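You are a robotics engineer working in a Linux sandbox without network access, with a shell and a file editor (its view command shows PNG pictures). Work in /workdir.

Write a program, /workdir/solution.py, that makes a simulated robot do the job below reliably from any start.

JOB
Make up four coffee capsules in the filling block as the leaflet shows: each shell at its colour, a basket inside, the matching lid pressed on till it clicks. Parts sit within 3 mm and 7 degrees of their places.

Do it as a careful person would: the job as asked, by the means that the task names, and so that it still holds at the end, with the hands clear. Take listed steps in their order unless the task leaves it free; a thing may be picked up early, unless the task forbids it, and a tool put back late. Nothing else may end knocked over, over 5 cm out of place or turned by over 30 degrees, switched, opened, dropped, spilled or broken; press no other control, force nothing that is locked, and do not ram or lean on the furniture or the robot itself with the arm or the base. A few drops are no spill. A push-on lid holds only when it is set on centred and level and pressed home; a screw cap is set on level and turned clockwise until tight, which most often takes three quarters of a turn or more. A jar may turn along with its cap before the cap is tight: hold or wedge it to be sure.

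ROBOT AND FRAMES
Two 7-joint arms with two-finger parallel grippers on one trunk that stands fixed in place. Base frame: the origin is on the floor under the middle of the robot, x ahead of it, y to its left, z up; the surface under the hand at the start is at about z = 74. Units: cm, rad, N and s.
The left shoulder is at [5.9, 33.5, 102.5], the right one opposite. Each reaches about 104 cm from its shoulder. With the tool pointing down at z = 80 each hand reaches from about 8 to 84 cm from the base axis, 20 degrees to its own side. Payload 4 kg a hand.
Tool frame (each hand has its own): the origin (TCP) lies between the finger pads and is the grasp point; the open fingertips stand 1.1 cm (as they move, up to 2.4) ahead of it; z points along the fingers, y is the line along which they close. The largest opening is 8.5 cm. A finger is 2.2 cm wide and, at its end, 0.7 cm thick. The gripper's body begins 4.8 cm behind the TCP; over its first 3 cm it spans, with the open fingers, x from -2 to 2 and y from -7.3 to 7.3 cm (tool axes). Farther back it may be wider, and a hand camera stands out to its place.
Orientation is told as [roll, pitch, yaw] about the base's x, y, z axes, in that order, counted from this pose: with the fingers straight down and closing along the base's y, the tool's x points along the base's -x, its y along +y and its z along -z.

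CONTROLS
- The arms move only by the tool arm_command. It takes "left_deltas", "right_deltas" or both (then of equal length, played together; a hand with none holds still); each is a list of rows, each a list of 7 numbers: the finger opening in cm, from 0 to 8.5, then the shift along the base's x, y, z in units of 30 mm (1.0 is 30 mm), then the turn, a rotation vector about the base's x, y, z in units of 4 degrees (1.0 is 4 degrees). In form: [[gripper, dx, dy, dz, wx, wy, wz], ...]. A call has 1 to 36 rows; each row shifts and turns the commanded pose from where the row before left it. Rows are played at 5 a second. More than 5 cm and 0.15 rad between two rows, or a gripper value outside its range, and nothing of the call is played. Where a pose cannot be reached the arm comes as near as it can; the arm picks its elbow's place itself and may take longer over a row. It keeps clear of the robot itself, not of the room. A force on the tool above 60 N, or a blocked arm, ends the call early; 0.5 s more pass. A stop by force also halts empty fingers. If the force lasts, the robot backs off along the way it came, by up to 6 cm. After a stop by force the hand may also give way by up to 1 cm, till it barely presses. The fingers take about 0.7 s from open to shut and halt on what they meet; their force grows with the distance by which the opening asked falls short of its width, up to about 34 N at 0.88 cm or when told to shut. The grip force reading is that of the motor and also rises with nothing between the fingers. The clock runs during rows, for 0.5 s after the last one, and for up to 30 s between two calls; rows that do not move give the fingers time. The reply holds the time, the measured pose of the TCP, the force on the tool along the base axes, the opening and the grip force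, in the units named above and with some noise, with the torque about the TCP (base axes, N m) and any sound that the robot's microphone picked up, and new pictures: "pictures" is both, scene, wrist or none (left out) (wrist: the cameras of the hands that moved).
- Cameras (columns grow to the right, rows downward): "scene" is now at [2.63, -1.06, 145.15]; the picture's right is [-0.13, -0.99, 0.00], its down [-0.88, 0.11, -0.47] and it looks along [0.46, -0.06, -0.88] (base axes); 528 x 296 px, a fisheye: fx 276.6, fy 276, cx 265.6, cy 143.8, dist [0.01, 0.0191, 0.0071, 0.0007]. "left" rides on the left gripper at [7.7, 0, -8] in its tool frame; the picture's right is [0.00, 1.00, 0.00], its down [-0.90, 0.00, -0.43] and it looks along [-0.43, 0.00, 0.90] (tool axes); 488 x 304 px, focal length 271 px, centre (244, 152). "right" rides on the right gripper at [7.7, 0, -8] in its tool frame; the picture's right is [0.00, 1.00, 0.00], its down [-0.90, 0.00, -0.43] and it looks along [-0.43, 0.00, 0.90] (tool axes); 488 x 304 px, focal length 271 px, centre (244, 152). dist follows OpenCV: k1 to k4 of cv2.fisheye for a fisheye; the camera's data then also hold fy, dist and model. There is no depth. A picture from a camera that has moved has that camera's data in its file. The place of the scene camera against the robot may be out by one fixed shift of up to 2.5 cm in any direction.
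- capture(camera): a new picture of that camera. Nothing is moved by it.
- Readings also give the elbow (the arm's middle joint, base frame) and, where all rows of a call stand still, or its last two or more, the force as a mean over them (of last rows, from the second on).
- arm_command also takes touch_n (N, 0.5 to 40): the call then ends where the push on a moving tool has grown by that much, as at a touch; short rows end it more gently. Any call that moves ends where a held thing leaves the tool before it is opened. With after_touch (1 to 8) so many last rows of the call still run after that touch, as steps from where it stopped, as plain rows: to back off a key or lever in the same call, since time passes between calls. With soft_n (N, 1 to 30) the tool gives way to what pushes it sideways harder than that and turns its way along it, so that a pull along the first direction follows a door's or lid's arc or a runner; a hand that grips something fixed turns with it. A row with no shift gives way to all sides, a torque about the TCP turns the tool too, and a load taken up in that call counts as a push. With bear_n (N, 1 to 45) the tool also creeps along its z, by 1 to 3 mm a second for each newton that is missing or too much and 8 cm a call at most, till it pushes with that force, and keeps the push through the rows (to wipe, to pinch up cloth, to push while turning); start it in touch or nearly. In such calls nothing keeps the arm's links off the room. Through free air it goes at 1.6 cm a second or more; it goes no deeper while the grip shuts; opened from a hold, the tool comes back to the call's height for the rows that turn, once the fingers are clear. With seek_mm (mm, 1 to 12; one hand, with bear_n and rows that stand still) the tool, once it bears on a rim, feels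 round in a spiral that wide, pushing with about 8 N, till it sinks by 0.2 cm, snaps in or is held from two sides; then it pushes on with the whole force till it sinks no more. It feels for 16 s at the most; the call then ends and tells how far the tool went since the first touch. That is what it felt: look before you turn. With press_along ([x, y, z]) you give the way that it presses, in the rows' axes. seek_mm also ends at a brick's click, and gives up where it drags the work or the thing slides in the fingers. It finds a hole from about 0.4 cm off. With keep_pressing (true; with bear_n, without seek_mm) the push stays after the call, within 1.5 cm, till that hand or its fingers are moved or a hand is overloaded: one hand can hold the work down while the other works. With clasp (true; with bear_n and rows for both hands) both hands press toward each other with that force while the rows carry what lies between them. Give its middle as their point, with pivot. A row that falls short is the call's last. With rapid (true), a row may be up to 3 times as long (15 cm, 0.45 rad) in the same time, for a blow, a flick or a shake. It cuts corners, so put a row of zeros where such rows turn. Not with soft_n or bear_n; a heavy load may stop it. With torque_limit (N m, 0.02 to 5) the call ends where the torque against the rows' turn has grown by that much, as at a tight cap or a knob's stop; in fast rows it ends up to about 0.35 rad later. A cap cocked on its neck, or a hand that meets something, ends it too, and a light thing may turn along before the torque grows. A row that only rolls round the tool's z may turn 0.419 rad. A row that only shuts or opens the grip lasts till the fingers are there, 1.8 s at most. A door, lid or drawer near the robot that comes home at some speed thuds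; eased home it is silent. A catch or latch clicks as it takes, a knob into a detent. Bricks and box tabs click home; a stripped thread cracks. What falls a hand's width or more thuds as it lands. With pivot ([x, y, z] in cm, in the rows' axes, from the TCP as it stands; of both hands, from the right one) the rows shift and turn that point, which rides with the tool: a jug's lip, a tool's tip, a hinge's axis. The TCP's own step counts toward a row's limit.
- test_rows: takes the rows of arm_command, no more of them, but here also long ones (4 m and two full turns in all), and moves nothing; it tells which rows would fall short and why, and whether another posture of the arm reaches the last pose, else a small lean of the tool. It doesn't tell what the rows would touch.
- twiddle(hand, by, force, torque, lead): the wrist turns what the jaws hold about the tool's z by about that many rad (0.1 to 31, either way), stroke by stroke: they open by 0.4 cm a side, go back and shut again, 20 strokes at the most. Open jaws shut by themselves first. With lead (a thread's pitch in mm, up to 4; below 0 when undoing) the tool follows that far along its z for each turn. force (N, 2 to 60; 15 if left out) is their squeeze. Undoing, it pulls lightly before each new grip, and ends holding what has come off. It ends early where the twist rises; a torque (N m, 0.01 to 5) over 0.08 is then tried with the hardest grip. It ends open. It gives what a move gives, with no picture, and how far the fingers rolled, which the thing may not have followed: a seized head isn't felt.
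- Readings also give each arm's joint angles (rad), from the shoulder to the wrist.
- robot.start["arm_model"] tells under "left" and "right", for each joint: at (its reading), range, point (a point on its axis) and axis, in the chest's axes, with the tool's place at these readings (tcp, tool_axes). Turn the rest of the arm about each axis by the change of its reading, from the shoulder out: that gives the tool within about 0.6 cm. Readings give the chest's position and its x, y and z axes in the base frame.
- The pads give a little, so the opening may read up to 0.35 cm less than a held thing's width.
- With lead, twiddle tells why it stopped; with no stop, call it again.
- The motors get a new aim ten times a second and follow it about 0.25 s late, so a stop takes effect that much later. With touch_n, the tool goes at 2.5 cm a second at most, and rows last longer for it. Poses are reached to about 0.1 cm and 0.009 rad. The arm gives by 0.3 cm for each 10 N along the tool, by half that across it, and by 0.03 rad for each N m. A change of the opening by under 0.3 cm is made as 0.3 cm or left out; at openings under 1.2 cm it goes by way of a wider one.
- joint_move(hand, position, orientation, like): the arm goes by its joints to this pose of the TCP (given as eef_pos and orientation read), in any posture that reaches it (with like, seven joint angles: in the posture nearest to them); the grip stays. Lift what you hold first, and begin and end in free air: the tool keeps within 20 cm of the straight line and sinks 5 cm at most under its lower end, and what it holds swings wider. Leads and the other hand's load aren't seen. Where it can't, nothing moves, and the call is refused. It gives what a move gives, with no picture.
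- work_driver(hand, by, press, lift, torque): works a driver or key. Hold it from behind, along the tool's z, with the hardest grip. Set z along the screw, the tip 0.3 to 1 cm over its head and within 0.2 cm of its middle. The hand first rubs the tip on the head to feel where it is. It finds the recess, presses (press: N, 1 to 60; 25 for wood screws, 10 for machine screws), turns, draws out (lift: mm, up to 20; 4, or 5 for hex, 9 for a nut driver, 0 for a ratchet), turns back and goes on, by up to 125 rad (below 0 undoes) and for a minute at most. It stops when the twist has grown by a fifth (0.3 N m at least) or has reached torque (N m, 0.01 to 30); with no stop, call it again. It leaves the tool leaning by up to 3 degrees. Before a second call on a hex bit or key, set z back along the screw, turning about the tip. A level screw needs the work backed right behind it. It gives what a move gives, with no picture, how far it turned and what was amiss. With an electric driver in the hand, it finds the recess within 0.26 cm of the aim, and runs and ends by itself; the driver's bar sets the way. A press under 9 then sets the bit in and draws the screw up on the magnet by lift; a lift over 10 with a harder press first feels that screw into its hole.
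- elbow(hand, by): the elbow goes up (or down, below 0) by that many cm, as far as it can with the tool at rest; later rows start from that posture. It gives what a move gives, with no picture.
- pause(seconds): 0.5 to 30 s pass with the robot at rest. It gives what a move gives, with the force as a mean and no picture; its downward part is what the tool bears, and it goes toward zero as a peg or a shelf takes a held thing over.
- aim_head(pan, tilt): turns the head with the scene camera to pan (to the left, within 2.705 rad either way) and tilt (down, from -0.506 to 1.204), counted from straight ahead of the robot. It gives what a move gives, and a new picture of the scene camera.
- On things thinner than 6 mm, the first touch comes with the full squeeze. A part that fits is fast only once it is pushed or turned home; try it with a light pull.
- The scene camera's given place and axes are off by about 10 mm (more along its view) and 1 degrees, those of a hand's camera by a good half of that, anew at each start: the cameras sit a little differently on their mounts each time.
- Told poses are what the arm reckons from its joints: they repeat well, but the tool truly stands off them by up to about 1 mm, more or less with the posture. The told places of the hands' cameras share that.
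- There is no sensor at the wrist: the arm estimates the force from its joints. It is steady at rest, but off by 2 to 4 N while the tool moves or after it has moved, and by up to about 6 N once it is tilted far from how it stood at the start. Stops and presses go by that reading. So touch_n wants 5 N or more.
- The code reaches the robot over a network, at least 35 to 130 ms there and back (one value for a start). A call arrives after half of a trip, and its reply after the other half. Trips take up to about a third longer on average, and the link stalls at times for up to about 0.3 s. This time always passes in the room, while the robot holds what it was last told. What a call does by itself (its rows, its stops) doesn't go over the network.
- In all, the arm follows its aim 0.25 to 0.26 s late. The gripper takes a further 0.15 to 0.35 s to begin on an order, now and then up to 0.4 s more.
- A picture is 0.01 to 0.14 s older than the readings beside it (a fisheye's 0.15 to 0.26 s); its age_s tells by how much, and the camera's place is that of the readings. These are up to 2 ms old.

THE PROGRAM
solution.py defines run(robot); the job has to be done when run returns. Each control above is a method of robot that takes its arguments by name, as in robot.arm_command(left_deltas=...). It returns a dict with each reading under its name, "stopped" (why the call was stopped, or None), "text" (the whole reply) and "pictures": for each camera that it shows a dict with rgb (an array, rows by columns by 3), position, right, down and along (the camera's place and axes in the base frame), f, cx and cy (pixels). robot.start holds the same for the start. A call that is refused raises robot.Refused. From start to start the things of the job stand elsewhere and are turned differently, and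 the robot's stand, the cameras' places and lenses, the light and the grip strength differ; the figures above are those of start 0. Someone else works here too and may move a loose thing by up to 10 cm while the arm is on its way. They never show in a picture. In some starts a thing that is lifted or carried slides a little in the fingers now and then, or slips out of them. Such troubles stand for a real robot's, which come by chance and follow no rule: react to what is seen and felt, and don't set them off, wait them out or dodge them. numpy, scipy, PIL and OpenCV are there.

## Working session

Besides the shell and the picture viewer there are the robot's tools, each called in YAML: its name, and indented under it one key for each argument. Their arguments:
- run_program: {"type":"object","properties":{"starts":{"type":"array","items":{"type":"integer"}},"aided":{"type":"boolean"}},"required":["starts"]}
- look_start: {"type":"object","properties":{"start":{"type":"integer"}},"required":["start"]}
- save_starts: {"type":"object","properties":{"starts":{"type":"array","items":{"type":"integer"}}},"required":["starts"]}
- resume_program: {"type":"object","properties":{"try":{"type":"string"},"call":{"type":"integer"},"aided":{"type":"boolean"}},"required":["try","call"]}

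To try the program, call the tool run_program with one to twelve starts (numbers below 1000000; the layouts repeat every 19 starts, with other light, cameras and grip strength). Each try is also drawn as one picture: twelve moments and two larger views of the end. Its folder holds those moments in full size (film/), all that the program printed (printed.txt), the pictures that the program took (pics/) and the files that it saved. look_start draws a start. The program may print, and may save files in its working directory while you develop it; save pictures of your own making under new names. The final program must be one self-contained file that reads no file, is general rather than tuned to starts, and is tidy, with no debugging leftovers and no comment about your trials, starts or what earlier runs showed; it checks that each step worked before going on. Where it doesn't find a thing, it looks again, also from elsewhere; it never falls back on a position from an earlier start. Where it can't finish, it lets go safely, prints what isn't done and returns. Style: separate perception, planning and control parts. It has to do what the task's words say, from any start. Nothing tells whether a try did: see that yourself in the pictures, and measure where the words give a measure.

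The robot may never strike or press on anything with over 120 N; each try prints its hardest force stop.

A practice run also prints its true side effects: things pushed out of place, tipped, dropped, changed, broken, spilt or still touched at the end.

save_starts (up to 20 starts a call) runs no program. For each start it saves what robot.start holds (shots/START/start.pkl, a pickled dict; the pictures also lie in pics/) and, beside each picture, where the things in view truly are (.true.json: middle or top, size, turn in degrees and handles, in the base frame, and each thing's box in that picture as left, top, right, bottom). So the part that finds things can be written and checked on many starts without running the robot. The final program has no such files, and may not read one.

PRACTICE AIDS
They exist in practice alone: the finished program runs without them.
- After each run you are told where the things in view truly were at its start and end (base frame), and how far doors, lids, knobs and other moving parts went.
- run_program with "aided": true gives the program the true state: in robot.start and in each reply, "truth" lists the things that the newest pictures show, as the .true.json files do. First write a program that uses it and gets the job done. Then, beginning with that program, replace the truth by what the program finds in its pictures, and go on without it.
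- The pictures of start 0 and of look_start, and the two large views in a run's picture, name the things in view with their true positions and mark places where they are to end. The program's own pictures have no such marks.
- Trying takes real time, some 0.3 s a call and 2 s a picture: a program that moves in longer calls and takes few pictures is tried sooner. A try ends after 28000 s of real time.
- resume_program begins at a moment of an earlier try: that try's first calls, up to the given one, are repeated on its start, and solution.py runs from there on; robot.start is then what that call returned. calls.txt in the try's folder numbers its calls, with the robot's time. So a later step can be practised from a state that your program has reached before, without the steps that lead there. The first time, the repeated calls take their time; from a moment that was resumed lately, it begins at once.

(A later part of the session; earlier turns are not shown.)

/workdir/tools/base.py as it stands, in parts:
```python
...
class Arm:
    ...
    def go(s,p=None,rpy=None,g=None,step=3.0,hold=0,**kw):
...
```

View /workdir/view/leaf.png

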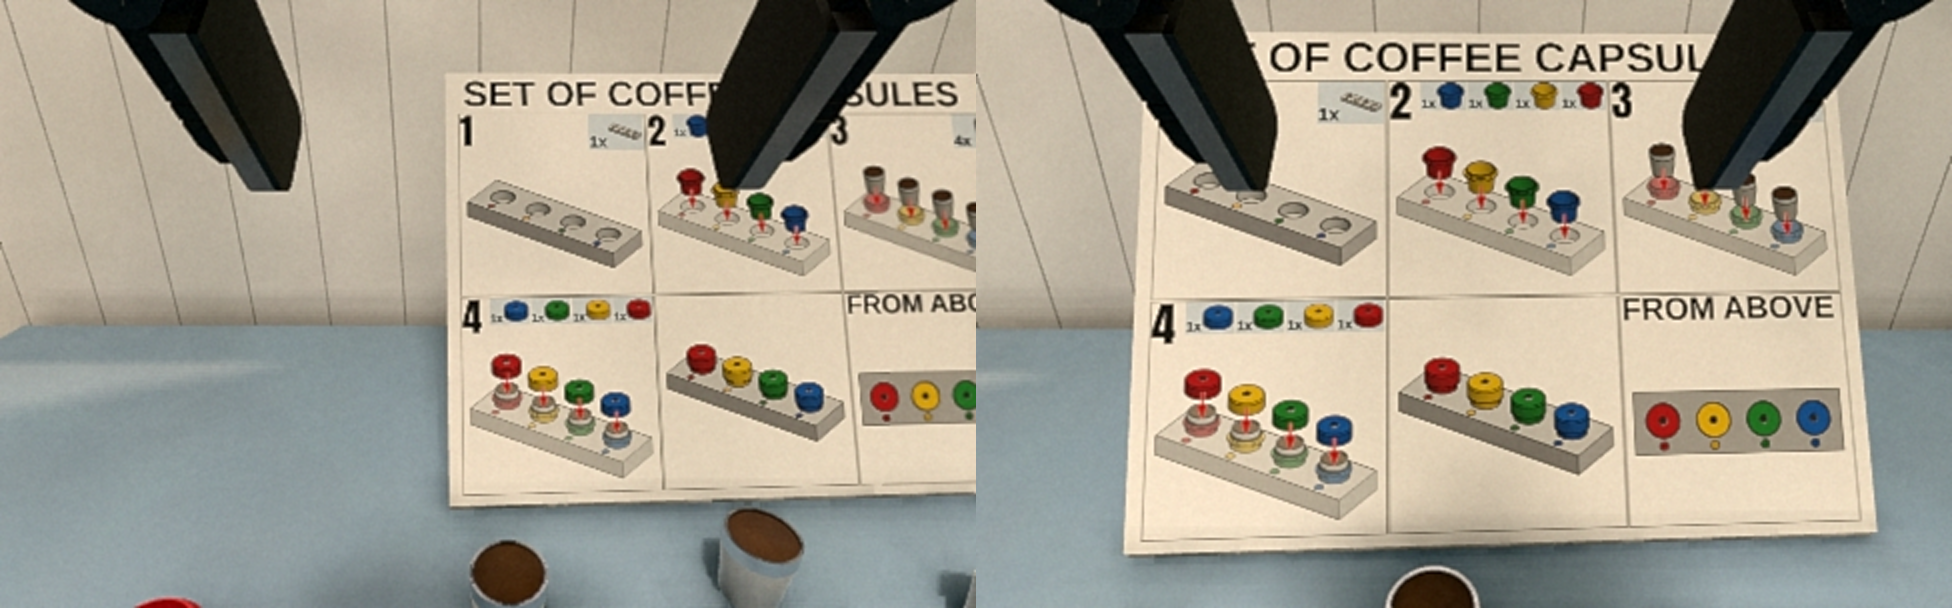

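View /workdir/view/a.png

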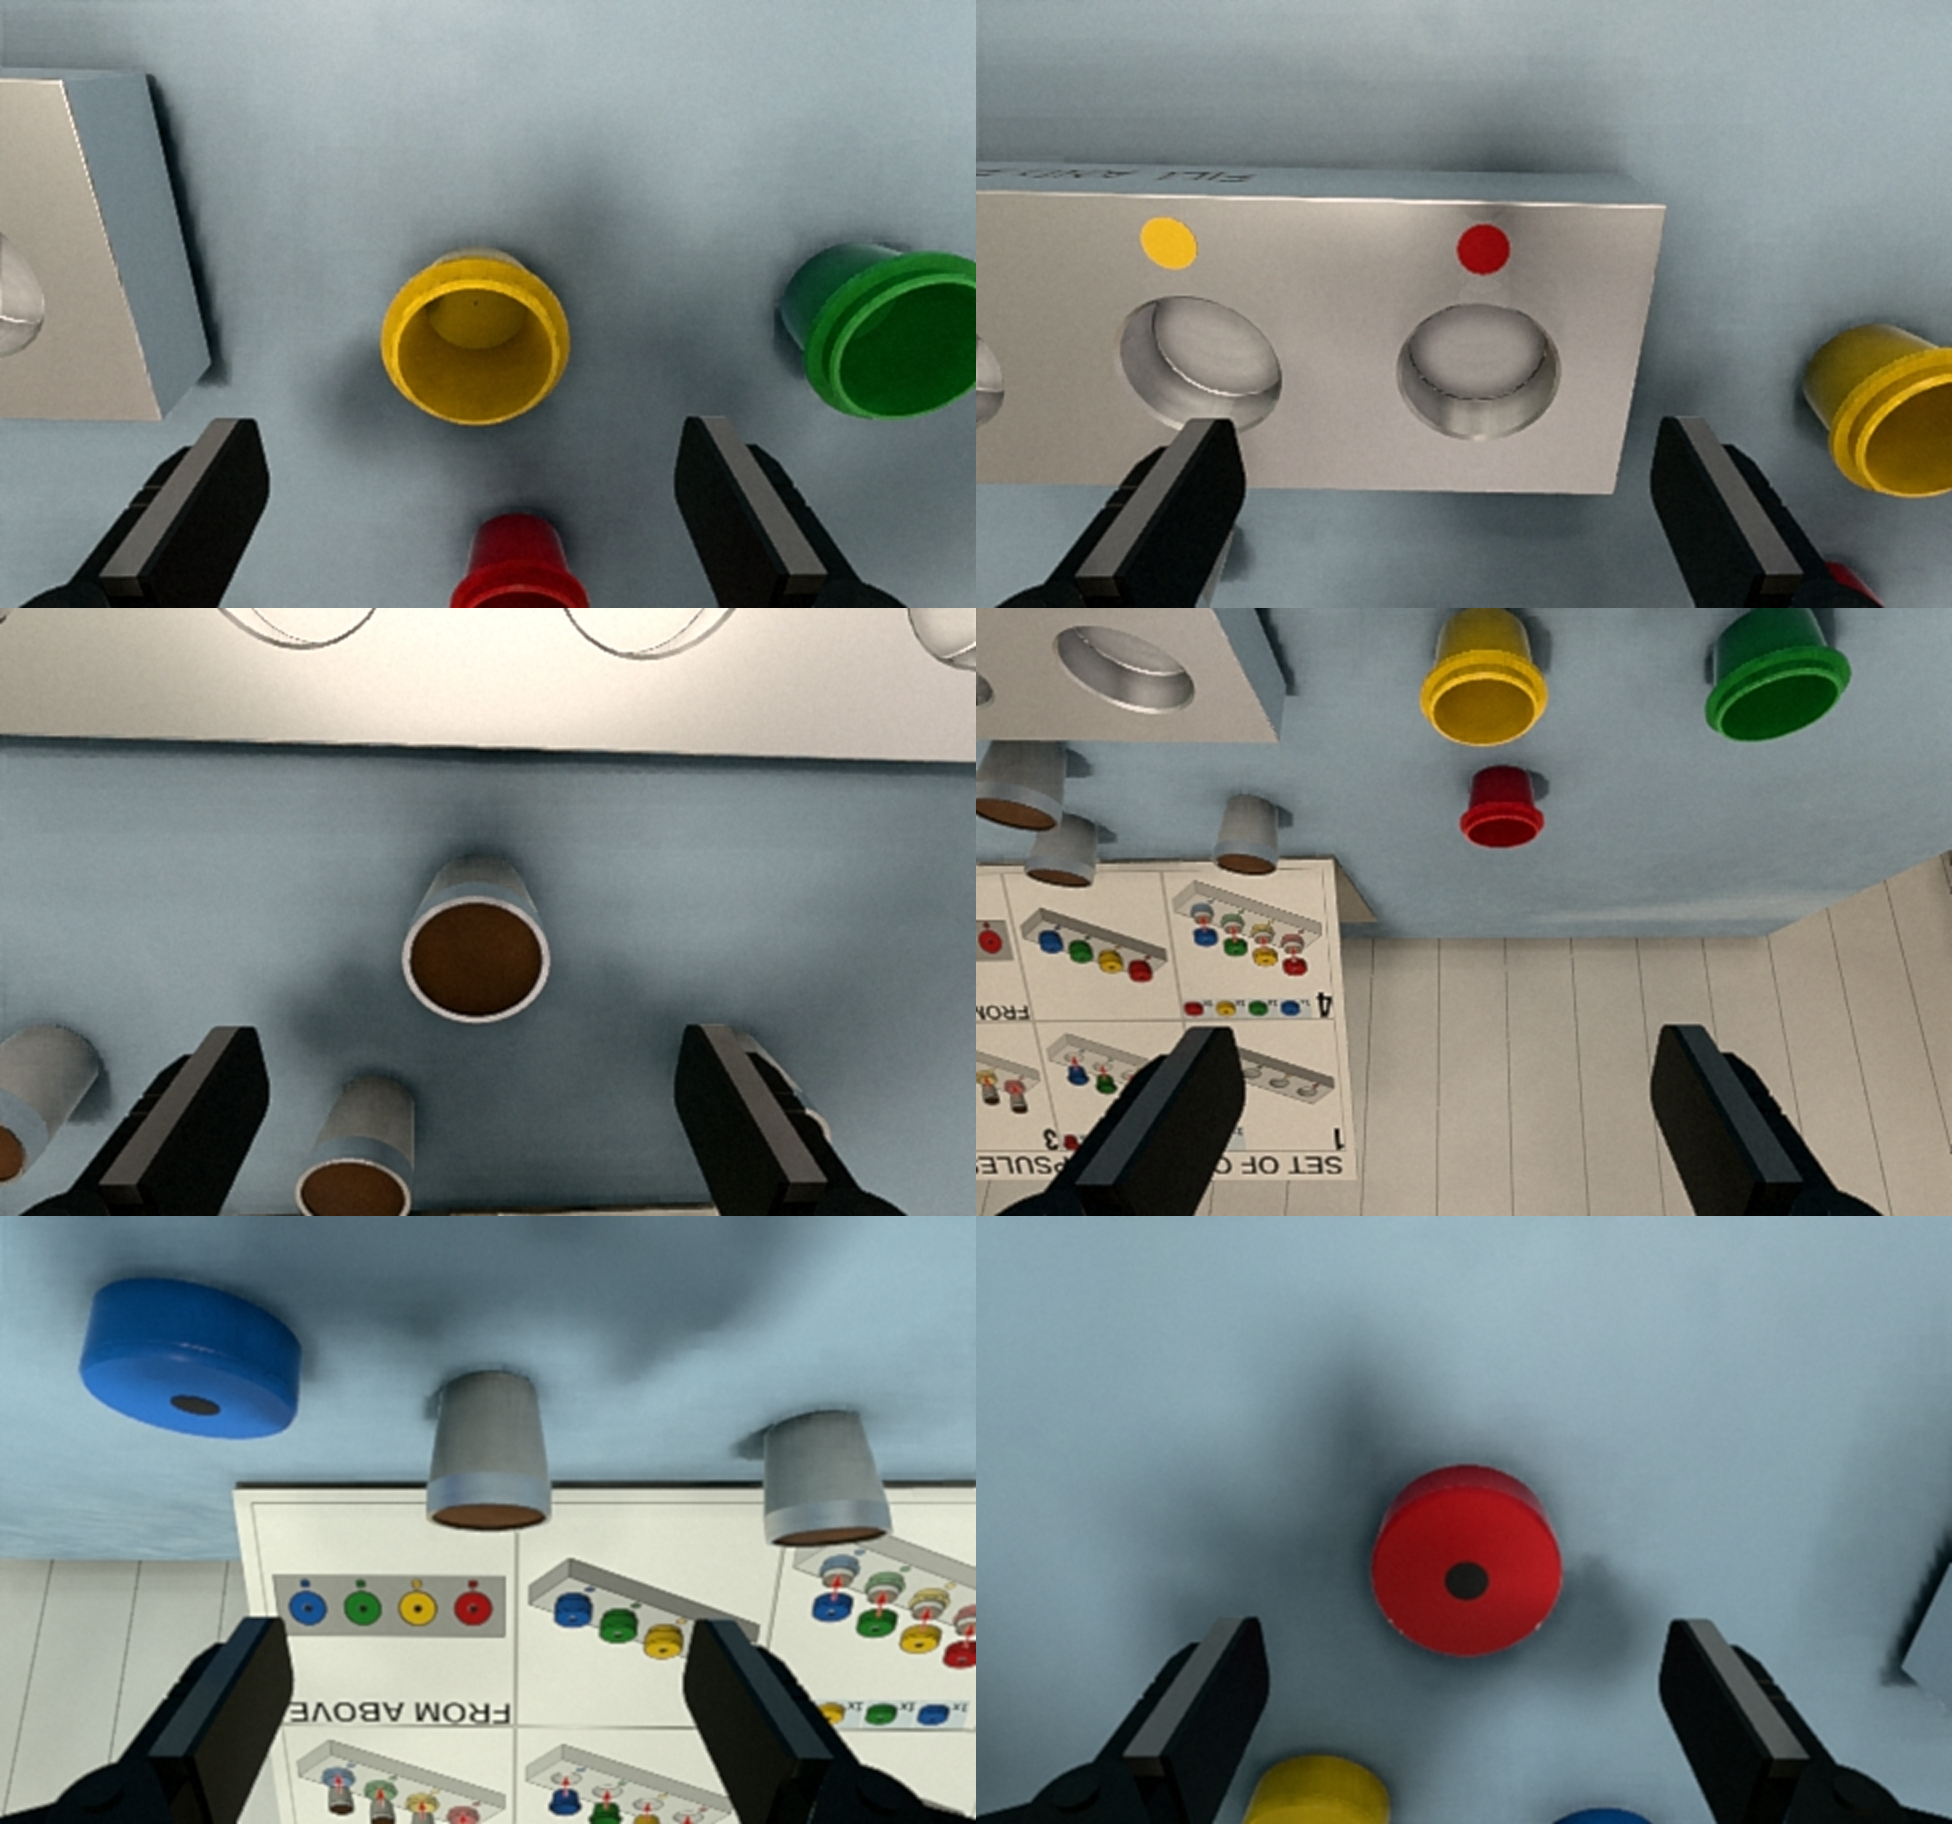

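```bash
cd /workdir; cat tools/base.py > solution.py; cat >> solution.py <<'E'
def run(robot):
    A={'left':Arm(robot,'left'),'right':Arm(robot,'right')}
    T=robot.start['truth']
    if isinstance(T,dict): T=T['things']
    b=[t for t in T if 'block' in t['name']][0]; c=np.array(b['centre'])
    log=[('start',robot.start)]
    for s,sg in(('left',1),('right',-1)): A[s].go([35,sg*45,100],[0,0,0])
    log.append(('head',robot.aim_head(pan=0.0,tilt=0.9)))
    for s,sg in(('left',1),('right',-1)):
        a=A[s]
        for (dx,dy,z,pitch,yaw) in [(-6,0,100,0,0),(-3,0,88,0,0),(-8,4,88,0,0),(2,4,92,0,0),(-3,4,90,0.3,0),(-3,4,90,-0.3,0),(-3,3,93,0,0.7),(-3,3,93,0,1.4),(-3,3,93,0,2.2),(-3,3,93,0,3.0),(-3,7,86,0,1.5),(-3,7,86,0,0)]:
            rep=a.go([c[0]+dx,c[1]+sg*dy,z],[0,pitch,sg*yaw],pictures='wrist',hold=1)
            log.append((s,rep)); print(s,rep[s+'_eef_pos'],rep[s+'_orientation'],rep[s+'_joint angles'],[l for l in rep['text'].split('\n') if 'reach' in l])
        a.go([35,sg*45,100],[0,0,0])
    pickle.dump(log,open('log.pkl','wb'))
E
```

```text
(no output)
```

run_program:
  starts: [0,5,11]
  aided: true

```text
start 0: the program ran to its end; ended at 69 s after 29 calls; force stops 0; side effects: none; picture: runs/004_start0/film.png
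truly, at the start (base frame, cm): filling block middle [53.6, 1.9, 75.7], turned -91.0 degrees; red capsule shell middle [67.4, 27.6, 75.8], turned -67.0 degrees; filled coffee basket middle [70.4, 11.2, 76.2], turned -30.0 degrees; yellow capsule shell middle [56.2, 26.1, 75.8], turned -11.0 degrees; filled coffee basket middle [63.5, 1.9, 76.2], turned 45.0 degrees; green capsule shell middle [56.1, 37.7, 75.8], turned -93.0 degrees; filled coffee basket middle [72.8, -2.4, 76.2], turned -63.0 degrees; blue capsule shell middle [37.5, 24.2, 75.8], turned 18.0 degrees; filled coffee basket middle [70.2, -14.5, 76.2], turned -112.0 degrees; red capsule lid middle [53.6, -27.8, 75.0], turned 85.0 degrees; yellow capsule lid middle [64.7, -33.1, 75.0], turned 121.0 degrees; green capsule lid middle [37.8, -19.7, 75.0], turned -91.0 degrees; blue capsule lid middle [67.3, -22.3, 75.0], turned -48.0 degrees
truly, at the end (base frame, cm): filling block middle [53.6, 1.9, 75.7], turned -91.0 degrees; red capsule shell middle [67.4, 27.6, 75.8], turned -67.0 degrees; filled coffee basket middle [70.4, 11.2, 76.2], turned -30.0 degrees; yellow capsule shell middle [56.2, 26.1, 75.8], turned -11.0 degrees; filled coffee basket middle [63.5, 1.9, 76.2], turned 45.0 degrees; green capsule shell middle [56.1, 37.7, 75.8], turned -93.0 degrees; filled coffee basket middle [72.8, -2.4, 76.2], turned -63.0 degrees; blue capsule shell middle [37.5, 24.2, 75.8], turned 18.0 degrees; filled coffee basket middle [70.2, -14.5, 76.2], turned -112.0 degrees; red capsule lid middle [53.6, -27.8, 75.0], turned 85.0 degrees; yellow capsule lid middle [64.7, -33.1, 75.0], turned 121.0 degrees; green capsule lid middle [37.8, -19.7, 75.0], turned -91.0 degrees; blue capsule lid middle [67.3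, -22.3, 75.0], turned -48.0 degrees
left [47.63, 1.93, 99.94] [0.002, 0.002, 0.0] [0.147, 0.731, -1.0, 1.257, 0.6, 1.459, 2.058] []
left [50.59, 1.94, 88.02] [0.002, 0.002, 0.0] [0.155, 0.89, -0.906, 1.368, 0.709, 1.222, 2.025] []
left [45.57, 5.91, 88.06] [0.0, 0.0, 0.0] [0.044, 0.791, -0.96, 1.618, 0.707, 1.115, 1.95] []
left [55.61, 5.86, 91.89] [0.002, 0.002, 0.0] [0.075, 0.894, -0.937, 1.215, 0.698, 1.356, 2.183] []
left [50.62, 5.89, 90.08] [-0.007, 0.295, -0.002] [0.079, 1.009, -0.963, 1.105, 0.55, 1.553, 2.244] []
left [50.59, 5.98, 89.92] [0.0, -0.3, 0.002] [0.108, 0.668, -0.853, 1.731, 0.93, 0.927, 1.766] []
left [50.68, 4.87, 93.0] [0.002, 0.003, 0.705] [0.134, 0.752, -0.801, 1.363, 0.539, 1.251, 1.47] []
left [50.53, 4.92, 93.02] [0.002, -0.002, 1.396] [0.216, 0.696, -0.623, 1.372, 0.414, 1.206, 0.867] []
left [50.7, 4.86, 92.99] [-0.005, 0.002, 2.204] [0.314, 0.654, -0.436, 1.377, 0.29, 1.169, 0.154] []
left [50.55, 4.98, 93.06] [0.0, 0.0, 2.997] [0.422, 0.625, -0.234, 1.382, 0.15, 1.152, -0.531] []
left [50.57, 8.89, 86.0] [0.0, -0.005, 1.499] [0.141, 0.745, -0.602, 1.545, 0.476, 1.005, 0.763] []
left [50.57, 8.89, 86.04] [0.0, 0.002, 0.003] [-0.024, 0.873, -0.951, 1.538, 0.757, 1.134, 2.046] []
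right [47.59, 1.9, 100.0] [-0.005, 0.004, 0.0] [0.237, 0.803, -1.042, 1.152, 0.67, 1.527, 1.995] []
right [50.62, 1.89, 87.95] [0.002, -0.004, 0.0] [0.216, 0.96, -0.977, 1.278, 0.785, 1.292, 1.957] []
right [45.54, -2.1, 88.08] [0.002, 0.002, 0.0] [0.113, 0.857, -1.011, 1.534, 0.759, 1.183, 1.876] []
right [55.65, -2.12, 91.95] [0.002, 0.003, 0.0] [0.148, 0.951, -0.983, 1.124, 0.75, 1.415, 2.131] []
right [50.57, -2.1, 90.01] [-0.002, 0.295, 0.002] [0.155, 1.072, -1.031, 1.005, 0.621, 1.614, 2.18] []
right [50.66, -2.1, 90.06] [0.004, -0.296, -0.003] [0.171, 0.738, -0.908, 1.641, 0.976, 1.019, 1.709] []
right [50.66, -1.09, 93.01] [-0.005, -0.002, -0.701] [0.199, 0.824, -0.871, 1.269, 0.62, 1.325, 1.386] []
right [50.61, -1.1, 92.99] [-0.002, -0.005, -1.396] [0.265, 0.768, -0.7, 1.276, 0.489, 1.271, 0.777] []
right [50.51, -1.11, 92.97] [0.001, 0.004, -2.199] [0.354, 0.71, -0.497, 1.297, 0.339, 1.213, 0.075] []
right [50.64, -1.07, 92.95] [-0.002, 0.002, -3.002] [0.449, 0.684, -0.312, 1.292, 0.209, 1.197, -0.632] []
right [50.6, -5.12, 86.04] [0.005, -0.002, -1.498] [0.187, 0.796, -0.665, 1.475, 0.538, 1.054, 0.67] []
right [50.58, -5.15, 86.06] [0.004, 0.002, -0.005] [0.037, 0.935, -1.014, 1.466, 0.819, 1.199, 1.969] []

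start 5: the program ran to its end; ended at 68 s after 29 calls; force stops 0; side effects: none; picture: runs/004_start5/film.png
truly, at the start (base frame, cm): filling block middle [50.7, 5.9, 75.7], turned -95.0 degrees; red capsule shell middle [54.9, 28.3, 75.8], turned -87.0 degrees; filled coffee basket middle [63.6, 18.3, 76.2], turned 174.0 degrees; yellow capsule shell middle [40.7, 28.8, 75.8], turned -3.0 degrees; filled coffee basket middle [67.7, 7.2, 76.2], turned 108.0 degrees; green capsule shell middle [68.6, 36.6, 75.8], turned 17.0 degrees; filled coffee basket middle [65.6, 0.2, 76.2], turned -73.0 degrees; blue capsule shell middle [50.4, 46.0, 75.8], turned -1.0 degrees; filled coffee basket middle [57.4, -16.0, 76.2], turned -100.0 degrees; red capsule lid middle [49.4, -31.6, 75.0], turned 171.0 degrees; yellow capsule lid middle [69.6, -19.6, 75.0], turned -126.0 degrees; green capsule lid middle [29.2, -13.4, 75.0], turned -151.0 degrees; blue capsule lid middle [47.8, -18.8, 75.0], turned 95.0 degrees
truly, at the end (base frame, cm): filling block middle [50.7, 5.9, 75.7], turned -95.0 degrees; red capsule shell middle [54.9, 28.3, 75.8], turned -87.0 degrees; filled coffee basket middle [63.6, 18.3, 76.2], turned 174.0 degrees; yellow capsule shell middle [40.7, 28.8, 75.8], turned -3.0 degrees; filled coffee basket middle [67.7, 7.2, 76.2], turned 108.0 degrees; green capsule shell middle [68.6, 36.6, 75.8], turned 17.0 degrees; filled coffee basket middle [65.6, 0.2, 76.2], turned -73.0 degrees; blue capsule shell middle [50.4, 46.0, 75.8], turned -1.0 degrees; filled coffee basket middle [57.4, -16.0, 76.2], turned -100.0 degrees; red capsule lid middle [49.4, -31.6, 75.0], turned 171.0 degrees; yellow capsule lid middle [69.6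, -19.6, 75.0], turned -126.0 degrees; green capsule lid middle [29.2, -13.4, 75.0], turned -151.0 degrees; blue capsule lid middle [47.8, -18.8, 75.0], turned 95.0 degrees
left [44.73, 5.89, 100.03] [0.003, 0.002, -0.002] [-0.007, 0.679, -1.129, 1.433, 0.613, 1.415, 2.016] []
left [47.68, 5.87, 87.94] [0.003, 0.002, -0.004] [0.028, 0.848, -1.002, 1.55, 0.756, 1.175, 1.962] []
left [42.72, 9.97, 88.0] [0.002, 0.0, -0.002] [-0.091, 0.756, -1.063, 1.777, 0.749, 1.079, 1.901] []
left [52.71, 9.85, 92.02] [-0.007, 0.002, -0.002] [-0.073, 0.846, -1.045, 1.403, 0.73, 1.304, 2.135] []
left [47.72, 9.88, 90.05] [0.004, 0.299, 0.0] [-0.049, 0.969, -1.049, 1.295, 0.581, 1.501, 2.196] []
left [47.71, 9.89, 89.97] [-0.004, -0.3, 0.002] [-0.035, 0.62, -0.967, 1.885, 0.983, 0.894, 1.705] []
left [47.73, 8.92, 92.97] [0.003, -0.002, 0.703] [-0.003, 0.695, -0.908, 1.536, 0.572, 1.199, 1.433] []
left [47.77, 8.92, 93.09] [0.002, 0.0, 1.398] [0.082, 0.628, -0.724, 1.538, 0.44, 1.147, 0.848] []
left [47.64, 8.93, 92.94] [-0.003, 0.0, 2.201] [0.202, 0.569, -0.508, 1.553, 0.302, 1.096, 0.159] []
left [47.73, 8.93, 93.09] [0.002, 0.003, 3.002] [0.316, 0.536, -0.319, 1.557, 0.183, 1.075, -0.539] []
left [47.75, 12.92, 85.89] [-0.005, -0.002, 1.496] [0.019, 0.682, -0.675, 1.712, 0.52, 0.929, 0.742] []
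left [47.71, 12.95, 85.99] [0.0, -0.002, 0.002] [-0.162, 0.843, -1.049, 1.702, 0.815, 1.096, 1.993] []
right [44.7, 5.89, 99.99] [-0.004, 0.003, -0.002] [0.347, 0.799, -1.002, 1.127, 0.648, 1.524, 1.927] []
right [47.65, 5.94, 88.04] [-0.004, 0.003, 0.0] [0.323, 0.956, -0.942, 1.25, 0.756, 1.297, 1.894] []
right [42.69, 1.83, 87.99] [0.005, 0.002, -0.002] [0.227, 0.848, -0.976, 1.524, 0.737, 1.168, 1.801] []
right [52.68, 1.92, 92.02] [-0.002, -0.003, 0.0] [0.241, 0.932, -0.951, 1.138, 0.73, 1.396, 2.051] []
right [47.79, 1.91, 90.02] [0.002, 0.3, 0.005] [0.234, 1.065, -1.016, 1.012, 0.588, 1.588, 2.114] []
right [47.63, 1.88, 90.06] [0.007, -0.3, -0.004] [0.3, 0.73, -0.866, 1.627, 0.955, 1.03, 1.628] []
right [47.77, 2.94, 92.9] [-0.007, 0.002, -0.696] [0.311, 0.813, -0.819, 1.26, 0.579, 1.311, 1.33] []
right [47.64, 2.89, 93.04] [0.005, 0.0, -1.402] [0.368, 0.756, -0.667, 1.281, 0.466, 1.255, 0.696] []
right [47.72, 2.97, 93.02] [-0.002, -0.002, -2.199] [0.463, 0.716, -0.466, 1.274, 0.316, 1.227, 0.007] []
right [47.76, 2.82, 92.98] [-0.003, -0.002, -3.0] [0.546, 0.684, -0.295, 1.285, 0.195, 1.199, -0.705] []
right [47.72, -1.12, 85.9] [0.005, 0.002, -1.501] [0.298, 0.784, -0.625, 1.484, 0.504, 1.033, 0.597] []
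right [47.74, -1.09, 86.06] [0.002, 0.0, -0.004] [0.143, 0.918, -0.981, 1.468, 0.792, 1.182, 1.894] []

start 11: the program ran to its end; ended at 71 s after 29 calls; force stops 0; side effects: none; picture: runs/004_start11/film.png
truly, at the start (base frame, cm): filling block middle [49.5, 7.8, 75.7], turned -93.0 degrees; red capsule shell middle [45.7, 30.0, 75.8], turned 36.0 degrees; filled coffee basket middle [69.1, 25.3, 76.2], turned 11.0 degrees; yellow capsule shell middle [29.8, 15.1, 75.8], turned -158.0 degrees; filled coffee basket middle [66.7, 18.2, 76.2], turned -27.0 degrees; green capsule shell middle [62.0, 32.5, 75.8], turned -161.0 degrees; filled coffee basket middle [60.3, 17.7, 76.2], turned 81.0 degrees; blue capsule shell middle [56.5, 48.8, 75.8], turned -47.0 degrees; filled coffee basket middle [65.7, 6.1, 76.2], turned 37.0 degrees; red capsule lid middle [31.2, -21.8, 75.0], turned 154.0 degrees; yellow capsule lid middle [62.9, -25.8, 75.0], turned 123.0 degrees; green capsule lid middle [26.0, -2.0, 75.0], turned -97.0 degrees; blue capsule lid middle [63.1, -14.4, 75.0], turned -104.0 degrees; leaflet middle [84.6, 10.9, 87.3], turned -94.0 degrees
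truly, at the end (base frame, cm): filling block middle [49.5, 7.8, 75.7], turned -93.0 degrees; red capsule shell middle [45.7, 30.0, 75.8], turned 36.0 degrees; filled coffee basket middle [69.1, 25.3, 76.2], turned 11.0 degrees; yellow capsule shell middle [29.8, 15.1, 75.8], turned -158.0 degrees; filled coffee basket middle [66.7, 18.2, 76.2], turned -27.0 degrees; green capsule shell middle [62.0, 32.5, 75.8], turned -161.0 degrees; filled coffee basket middle [60.3, 17.7, 76.2], turned 81.0 degrees; blue capsule shell middle [56.5, 48.8, 75.8], turned -47.0 degrees; filled coffee basket middle [65.7, 6.1, 76.2], turned 37.0 degrees; red capsule lid middle [31.2, -21.8, 75.0], turned 154.0 degrees; yellow capsule lid middle [62.9, -25.8, 75.0], turned 123.0 degrees; green capsule lid middle [26.0, -2.0, 75.0], turned -97.0 degrees; blue capsule lid middle [63.1, -14.4, 75.0], turned -104.0 degrees
left [43.51, 7.68, 100.05] [0.004, 0.003, 0.002] [-0.044, 0.606, -1.075, 1.503, 0.538, 1.361, 2.066] []
left [46.47, 7.79, 87.95] [-0.004, 0.0, 0.002] [0.002, 0.778, -0.946, 1.632, 0.693, 1.098, 1.998] []
left [41.51, 11.84, 88.06] [-0.004, -0.002, 0.002] [-0.11, 0.674, -0.991, 1.848, 0.67, 0.995, 1.969] []
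left [51.56, 11.83, 92.02] [0.003, 0.004, 0.0] [-0.091, 0.778, -0.97, 1.471, 0.658, 1.244, 2.182] []
left [46.48, 11.74, 89.99] [0.002, 0.299, -0.004] [-0.08, 0.906, -0.983, 1.379, 0.517, 1.438, 2.246] []
left [46.41, 11.85, 89.99] [-0.003, -0.3, 0.004] [-0.04, 0.539, -0.892, 1.955, 0.913, 0.803, 1.759] []
left [46.51, 10.74, 92.96] [-0.002, 0.002, 0.697] [-0.024, 0.623, -0.843, 1.613, 0.499, 1.133, 1.503] []
left [46.51, 10.8, 93.01] [0.002, 0.002, 1.402] [0.077, 0.564, -0.654, 1.614, 0.372, 1.093, 0.909] []
left [46.5, 10.77, 93.11] [0.005, -0.002, 2.197] [0.202, 0.518, -0.443, 1.614, 0.241, 1.068, 0.232] []
left [46.51, 10.82, 92.92] [0.0, -0.005, 2.997] [0.339, 0.492, -0.236, 1.623, 0.126, 1.045, -0.466] []
left [46.51, 14.8, 86.04] [-0.005, 0.0, 1.499] [0.017, 0.625, -0.606, 1.778, 0.452, 0.874, 0.812] []
left [46.56, 14.85, 86.02] [0.002, 0.005, -0.002] [-0.182, 0.778, -0.984, 1.759, 0.745, 1.033, 2.059] []
right [43.44, 7.88, 99.92] [-0.002, 0.0, 0.0] [0.415, 0.791, -0.941, 1.108, 0.613, 1.51, 1.916] []
right [46.53, 7.77, 88.08] [0.0, 0.0, 0.0] [0.384, 0.941, -0.887, 1.234, 0.712, 1.279, 1.89] []
right [41.51, 3.78, 88.03] [0.002, 0.0, 0.0] [0.304, 0.829, -0.913, 1.501, 0.693, 1.155, 1.796] []
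right [51.44, 3.82, 91.98] [0.0, 0.002, 0.0] [0.298, 0.918, -0.897, 1.127, 0.682, 1.382, 2.042] []
right [46.54, 3.82, 90.02] [0.0, 0.298, 0.002] [0.29, 1.04, -0.942, 1.009, 0.527, 1.562, 2.11] []
right [46.44, 3.82, 90.04] [-0.003, -0.3, -0.002] [0.393, 0.719, -0.794, 1.597, 0.909, 1.031, 1.623] []
right [46.53, 4.77, 92.96] [0.0, 0.0, -0.698] [0.374, 0.796, -0.759, 1.255, 0.536, 1.292, 1.321] []
right [46.47, 4.86, 92.97] [0.002, -0.002, -1.401] [0.44, 0.756, -0.614, 1.257, 0.431, 1.258, 0.686] []
right [46.45, 4.77, 93.05] [-0.007, 0.003, -2.202] [0.525, 0.71, -0.417, 1.267, 0.278, 1.218, -0.007] []
right [46.56, 4.82, 92.99] [0.005, -0.002, -3.0] [0.639, 0.688, -0.209, 1.262, 0.145, 1.211, -0.712] []
right [46.55, 0.76, 85.94] [0.005, 0.001, -1.501] [0.367, 0.777, -0.579, 1.471, 0.469, 1.03, 0.585] []
right [46.58, 0.75, 85.94] [0.0, -0.002, 0.004] [0.209, 0.897, -0.923, 1.463, 0.75, 1.155, 1.888] []
```

```bash
cd /workdir; python - <<'E'
import pickle,numpy as np,cv2
log=pickle.load(open('runs/004_start11/log.pkl','rb'))
ims=[list(r['pictures'].values())[0]['rgb'][:,:,::-1] for t,r in log[2:14]]
cv2.imwrite('view/a.png',np.vstack([np.hstack(ims[i:i+4]) for i in range(0,12,4)]))
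print(log[2][1]['truth'])
E
```

```text
[{'name': 'filling block', 'centre': [49.5, 7.8, 75.7], 'size': [31.0, 9.0, 3.4], 'yaw': -93.0, 'tilt': 0, 'foot_top_z': [74.0, 77.4]}, {'name': 'red capsule shell', 'centre': [45.7, 30.0, 75.8], 'size': [5.1, 5.1, 3.6], 'yaw': 36.0, 'tilt': 0, 'foot_top_z': [74.0, 77.6]}, {'name': 'filled coffee basket', 'centre': [69.1, 25.3, 76.2], 'size': [3.9, 3.9, 4.3], 'yaw': 11.0, 'tilt': 0, 'foot_top_z': [74.0, 78.3]}, {'name': 'yellow capsule shell', 'centre': [29.8, 15.1, 75.8], 'size': [5.1, 5.1, 3.6], 'yaw': -158.0, 'tilt': 0, 'foot_top_z': [74.0, 77.6]}, {'name': 'filled coffee basket', 'centre': [66.7, 18.2, 76.2], 'size': [3.9, 3.9, 4.3], 'yaw': -27.0, 'tilt': 0, 'foot_top_z': [74.0, 78.3]}, {'name': 'green capsule shell', 'centre': [62.0, 32.5, 75.8], 'size': [5.1, 5.1, 3.6], 'yaw': -161.0, 'tilt': 0, 'foot_top_z': [74.0, 77.6]}, {'name': 'filled coffee basket', 'centre': [60.3, 17.7, 76.2], 'size': [3.9, 3.9, 4.3], 'yaw': 81.0, 'tilt': 0, 'foot_top_z': [74.0, 78.3]}, {'name': 'blue capsule shell', 'centre': [56.5, 48.8, 75.8], 'size': [5.1, 5.1, 3.6], 'yaw': -47.0, 'tilt': 0, 'foot_top_z': [74.0, 77.6]}, {'name': 'filled coffee basket', 'centre': [65.7, 6.1, 76.2], 'size': [3.9, 3.9, 4.3], 'yaw': 37.0, 'tilt': 0, 'foot_top_z': [74.0, 78.3]}, {'name': 'red capsule lid', 'centre': [31.2, -21.8, 75.0], 'size': [5.1, 5.1, 2.0], 'yaw': 154.0, 'tilt': 0, 'foot_top_z': [74.0, 75.9]}, {'name': 'yellow capsule lid', 'centre': [62.9, -25.8, 75.0], 'size': [5.1, 5.1, 2.0], 'yaw': 123.0, 'tilt': 0, 'foot_top_z': [74.0, 75.9]}, {'name': 'green capsule lid', 'centre': [26.0, -2.0, 75.0], 'size': [5.1, 5.1, 2.0], 'yaw': -97.0, 'tilt': 0, 'foot_top_z': [74.0, 75.9]}, {'name': 'blue capsule lid', 'centre': [63.1, -14.4, 75.0], 'size': [5.1, 5.1,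 2.0], 'yaw': -104.0, 'tilt': 0, 'foot_top_z': [74.0, 75.9]}, {'name': 'leaflet', 'centre': [84.6, 10.9, 87.3], 'size': [42.0, 19.3, 26.5], 'yaw': -94.0, 'tilt': 0, 'foot_top_z': [74.0, 100.5]}]
```

View /workdir/view/a.png

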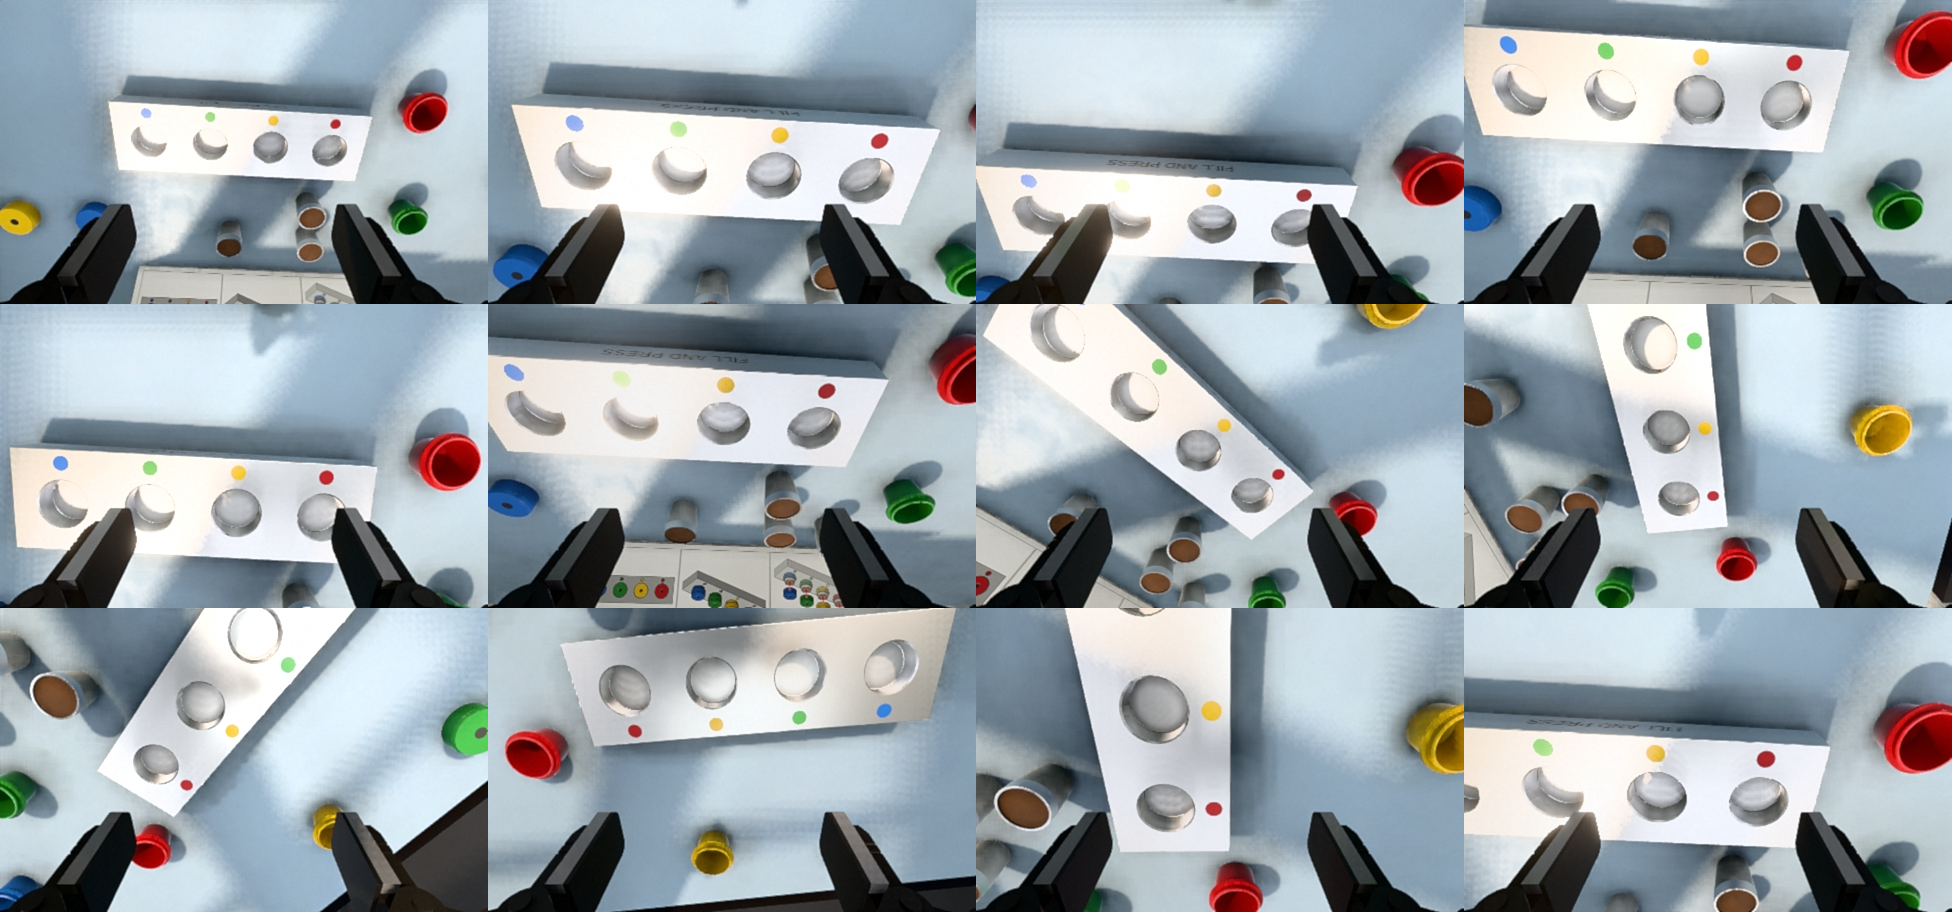

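```bash
cd /workdir; cat > tools/cal0.py <<'E'
import pickle,numpy as np,cv2,sys
from scipy.optimize import least_squares
from scipy.spatial.transform import Rotation as Rot
class V:
    def __init__(s,p):
        s.rgb=p['rgb'];s.pos=np.array(p['position']);A=np.array([p['right'],p['down'],p['along']]).T
        u,_,vt=np.linalg.svd(A);s.A=u@vt;s.f=p['f'];s.c=np.array([p['cx'],p['cy']])
        s.lab=cv2.cvtColor(s.rgb.astype(np.float32)/255,cv2.COLOR_RGB2Lab)
    def cam(s,k): return s.pos+s.A@k[:3], s.A@Rot.from_rotvec(k[3:6]).as_matrix(), s.f*(1+k[6])
    def proj(s,P,k=np.zeros(8)):
        p,A,f=s.cam(k);q=(P-p)@A;n=q[...,:2]/q[...,2:]
        n=n*(1+k[7]*(n**2).sum(-1,keepdims=True))
        return n*f+s.c
def ring(c,r,n=48):
    a=np.arange(n)*2*np.pi/n;return np.array(c)+r*np.c_[np.cos(a),np.sin(a),0*a]
def edges(img,uv,reach):
    t=np.roll(uv,-1,0)-np.roll(uv,1,0);n=np.c_[t[:,1],-t[:,0]];n/=np.linalg.norm(n,axis=1)[:,None]
    ts=np.arange(-reach-1,reach+1.01,.5);q=(uv[:,None]+ts[None,:,None]*n[:,None]).astype(np.float32)
    S=cv2.remap(img,q[...,0],q[...,1],cv2.INTER_CUBIC,borderMode=cv2.BORDER_REPLICATE)
    g=np.linalg.norm(S[:,2:]-S[:,:-2],axis=2);k=g[:,1:-1].argmax(1)+1;i=np.arange(len(k))
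    a,b,c=g[i,k-1],g[i,k],g[i,k+1];d=np.clip(.5*(a-c)/np.minimum(a-2*b+c,-1e-6),-1,1)
    return uv+n*(ts[k+1]+d*.5)[:,None],n,b
def fitc(v,c,r,k=np.zeros(8),reaches=(6,3,2,1.5),img=None):
    x=np.array([c[0],c[1],r]);img=v.lab if img is None else img
    for re in reaches:
        e,n,w=edges(img,v.proj(ring([x[0],x[1],c[2]],x[2]),k),re)
        f=lambda x:((v.proj(ring([x[0],x[1],c[2]],x[2]),k)-e)*n).sum(1)
        x=least_squares(f,x,loss='soft_l1',f_scale=.3).x
    return x,np.median(abs(f(x)))
def blobs(v):
    ch=v.lab[...,1:];d=np.linalg.norm(ch-cv2.medianBlur((ch[...,[0,1,1]]+128).astype(np.uint8),51)[...,:2]+128,axis=2)
    n,l,st,ce=cv2.connectedComponentsWithStats((d>16).astype(np.uint8));return [ce[i] for i in range(1,n) if 40<st[i,4]<900]
def data(run,side):
    log=pickle.load(open(f'runs/{run}/log.pkl','rb'))
    b=[t for t in log[0][1]['truth'] if 'block' in t['name']][0]
    return b,[V(r['pictures'][side]) for s,r in log if s==side],[r for s,r in log if s==side]
def dots(x,pitch=7.0,off=0):
    u=np.array([np.cos(x[3]),np.sin(x[3]),0]);w=np.array([-u[1],u[0],0])
    return np.array(x[:3])+np.outer((np.arange(4)-1.5)*pitch,u)+off*w
def observe(b,vs):
    x0=np.r_[b['centre'][:2],77.4,np.radians(b['yaw'])];D=dots(x0,7,-3.2);obs=[]
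    for i,v in enumerate(vs):
        B=blobs(v)
        for j,d in enumerate(D):
            uv=v.proj(d)
            if not(12<uv[0]<476 and 12<uv[1]<292) or not B: continue
            q=min(B,key=lambda q:np.linalg.norm(q-uv))
            if np.linalg.norm(q-uv)>25: continue
            ray=v.A@np.r_[(q-v.c)/v.f,1];P=v.pos+ray*(77.4-v.pos[2])/ray[2]
            x,e=fitc(v,P,.65,reaches=(3,2,1.5))
            if e<.3 and .55<x[2]<.8: obs.append((i,j,v.proj(np.r_[x[:2],77.4]),x[2]))
    return x0,obs
def solve(vs,obs,x0,free_f=True,free_k=False,free_p=False):
    def res(p):
        k=p[:8];D=dots(p[8:12],p[12])
        r=[vs[i].proj(D[j],k)-uv for i,j,uv,_ in obs]
        return np.r_[np.ravel(r)/.3,k[:3]/.6,k[3:6]/.012,k[6]/(.03 if free_f else 1e-6),k[7]/(.05 if free_k else 1e-6),(p[12]-7)/(.3 if free_p else 1e-5)]
    p0=np.r_[np.zeros(8),dots(x0,7,-3.2).mean(0),x0[3],7]
    s=least_squares(res,p0,loss='soft_l1');return s.x,np.sqrt(np.mean(res(s.x)[:-9]**2))*.3
if __name__=='__main__':
  np.set_printoptions(precision=3,suppress=True,linewidth=200)
  for run in('004_start0','004_start5','004_start11'):
    for side in('left','right'):
        b,vs,_=data(run,side);x0,obs=observe(b,vs)
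        for ff in (0,1):
            p,e=solve(vs,obs,x0,ff,ff,ff)
            u=np.array([np.cos(p[11]),np.sin(p[11])]);d=p[8:10]-b['centre'][:2]
            print(run,side,len(obs),'rms %.2f'%e,'k',p[:8],'blk',np.array([d@u,d@[-u[1],u[0]],p[10],np.degrees(p[11])-b['yaw'],p[12]]))
        R=[]
        for i,j,uv,_ in obs:
            v=vs[i];P=dots(p[8:12],p[12],3.6)[j];q=v.proj(ring(P,2.4),p[:8])
            if q.min()<3 or q[:,0].max()>485 or q[:,1].max()>205: continue
            x,e=fitc(v,P,2.2,p[:8],reaches=(6,3,2,1.5))
            dd=x[:2]-dots(p[8:12],p[12])[j][:2]
            xd,_=fitc(v,dots(p[8:12],p[12])[j],.65,p[:8],reaches=(2,1.5))
            R.append([dd@u,dd@[-u[1],u[0]],x[2],xd[2],e])
        print('   pocket',len(R),np.median(R,0),np.std(R,0))
E
python tools/cal0.py
```

```text
004_start0 left 42 rms 2.03 k [ 0.305  0.37   1.016  0.     0.003  0.004  0.    -0.   ] blk [-0.292 -3.246 78.098 -0.521  7.   ]
004_start0 left 42 rms 0.14 k [ 0.398 -0.022  0.431 -0.007  0.001  0.003 -0.001 -0.003] blk [-0.057 -3.249 77.25  -0.523  7.492]
   pocket 27 [-0.012  3.558  2.149  0.625  0.301] [0.058 0.039 0.025 0.01  0.15 ]
004_start0 right 42 rms 2.00 k [-0.058  0.611  0.588  0.012  0.008 -0.011  0.    -0.   ] blk [ 0.306 -3.274 78.263 -0.291  7.   ]
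004_start0 right 42 rms 0.14 k [-0.103  0.254  0.017  0.005  0.009 -0.009 -0.004 -0.001] blk [ 0.064 -3.283 77.411 -0.396  7.498]
   pocket 28 [-0.006  3.576  2.162  0.615  0.248] [0.056 0.029 0.027 0.011 0.123]
004_start5 left 40 rms 2.04 k [ 0.256  0.28   0.759  0.001  0.004  0.008  0.    -0.   ] blk [-0.355 -3.24  78.33  -0.087  7.   ]
004_start5 left 40 rms 0.15 k [ 0.366 -0.118  0.071 -0.005  0.     0.006  0.003  0.001] blk [-0.123 -3.207 77.448  0.027  7.505]
   pocket 24 [-0.005  3.555  2.16   0.627  0.359] [0.051 0.042 0.022 0.009 0.146]
004_start5 right 41 rms 1.89 k [ 0.473  0.077 -0.653 -0.006  0.006 -0.002  0.    -0.   ] blk [ 0.327 -3.202 78.351  0.004  7.   ]
004_start5 right 41 rms 0.13 k [ 0.496 -0.311 -1.469 -0.012  0.005 -0.     0.001 -0.001] blk [ 0.078 -3.228 77.499 -0.139  7.504]
   pocket 28 [-0.022  3.535  2.147  0.607  0.255] [0.054 0.046 0.023 0.01  0.134]
004_start11 left 42 rms 2.03 k [ 0.29   0.445  0.543 -0.001  0.008  0.001  0.    -0.   ] blk [-0.25  -3.198 78.218 -0.41   7.   ]
004_start11 left 42 rms 0.13 k [ 0.389  0.08  -0.123 -0.007  0.005 -0.001  0.    -0.002] blk [-0.023 -3.183 77.377 -0.306  7.504]
   pocket 26 [-0.021  3.572  2.168  0.615  0.24 ] [0.044 0.034 0.022 0.013 0.126]
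004_start11 right 40 rms 1.97 k [-0.237  0.139  0.13   0.018 -0.007  0.003  0.    -0.   ] blk [ 0.267 -3.27  78.29  -0.251  7.   ]
004_start11 right 40 rms 0.15 k [-0.318 -0.319 -0.506  0.009 -0.005  0.006 -0.005  0.004] blk [ 0.024 -3.284 77.438 -0.441  7.507]
   pocket 24 [-0.01   3.573  2.162  0.632  0.316] [0.049 0.043 0.02  0.011 0.178]
```

```bash
cd /workdir; cat > tools/prof.py <<'E'
import sys;sys.path.insert(0,'tools')
from cal0 import *
np.set_printoptions(precision=3,suppress=True,linewidth=200)
K={}
for side in('left','right'):
    b,vs,_=data('004_start0',side);x0,obs=observe(b,vs);p,e=solve(vs,obs,x0,0,0,1);K[side]=p[:8];print(p)
log=pickle.load(open('runs/003_start0/log.pkl','rb'))
def crop(i,c,rings,sc=6,h=62):
    side,p=list(log[i][1]['pictures'].items())[0];v=V(p);k=K[side]
    m=v.proj(np.array([c[0],c[1],c[2]+2.2]),k).round().astype(int)
    M=np.array([[sc,0,-(m[0]-h)*sc],[0,sc,-(m[1]-h)*sc]],float)
    im=cv2.warpAffine(v.rgb[:,:,::-1],M,(2*h*sc,2*h*sc),flags=cv2.INTER_CUBIC)
    for r,z in rings:
        for q in v.proj(ring([c[0],c[1],c[2]+z],r,60),k):
            cv2.circle(im,tuple(((q-m+h)*sc).round().astype(int)),1,(255,0,255),-1)
    return im
sh=[(2.22,3.6),(2.0,3.6),(2.55,3.05),(2.55,2.6),(1.7,0)]
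ba=[(1.95,4.3),(1.75,4.3),(1.95,3.4),(1.5,0)]
li=[(2.55,1.95),(2.55,0),(.6,1.95)]
a=[crop(4,[56.2,26.1,73.9],sh,5),crop(8,[56.2,26.1,73.9],sh,5),crop(7,[63.5,1.9,73.9],ba,5),crop(10,[70.2,-14.5,74],ba,5),crop(11,[53.6,-27.8,74],li,5),crop(10,[67.3,-22.3,74],li,5)]
cv2.imwrite('view/a.png',np.vstack([np.hstack(a[:3]),np.hstack(a[3:])]))
E
python tools/prof.py
```

```text
[ 0.409 -0.018  0.401 -0.007  0.     0.003 -0.    -0.    50.355  2.044 77.248 -1.597  7.492]
[-0.103  0.262 -0.077  0.005  0.009 -0.009 -0.    -0.    50.316  1.914 77.41  -1.595  7.495]
```

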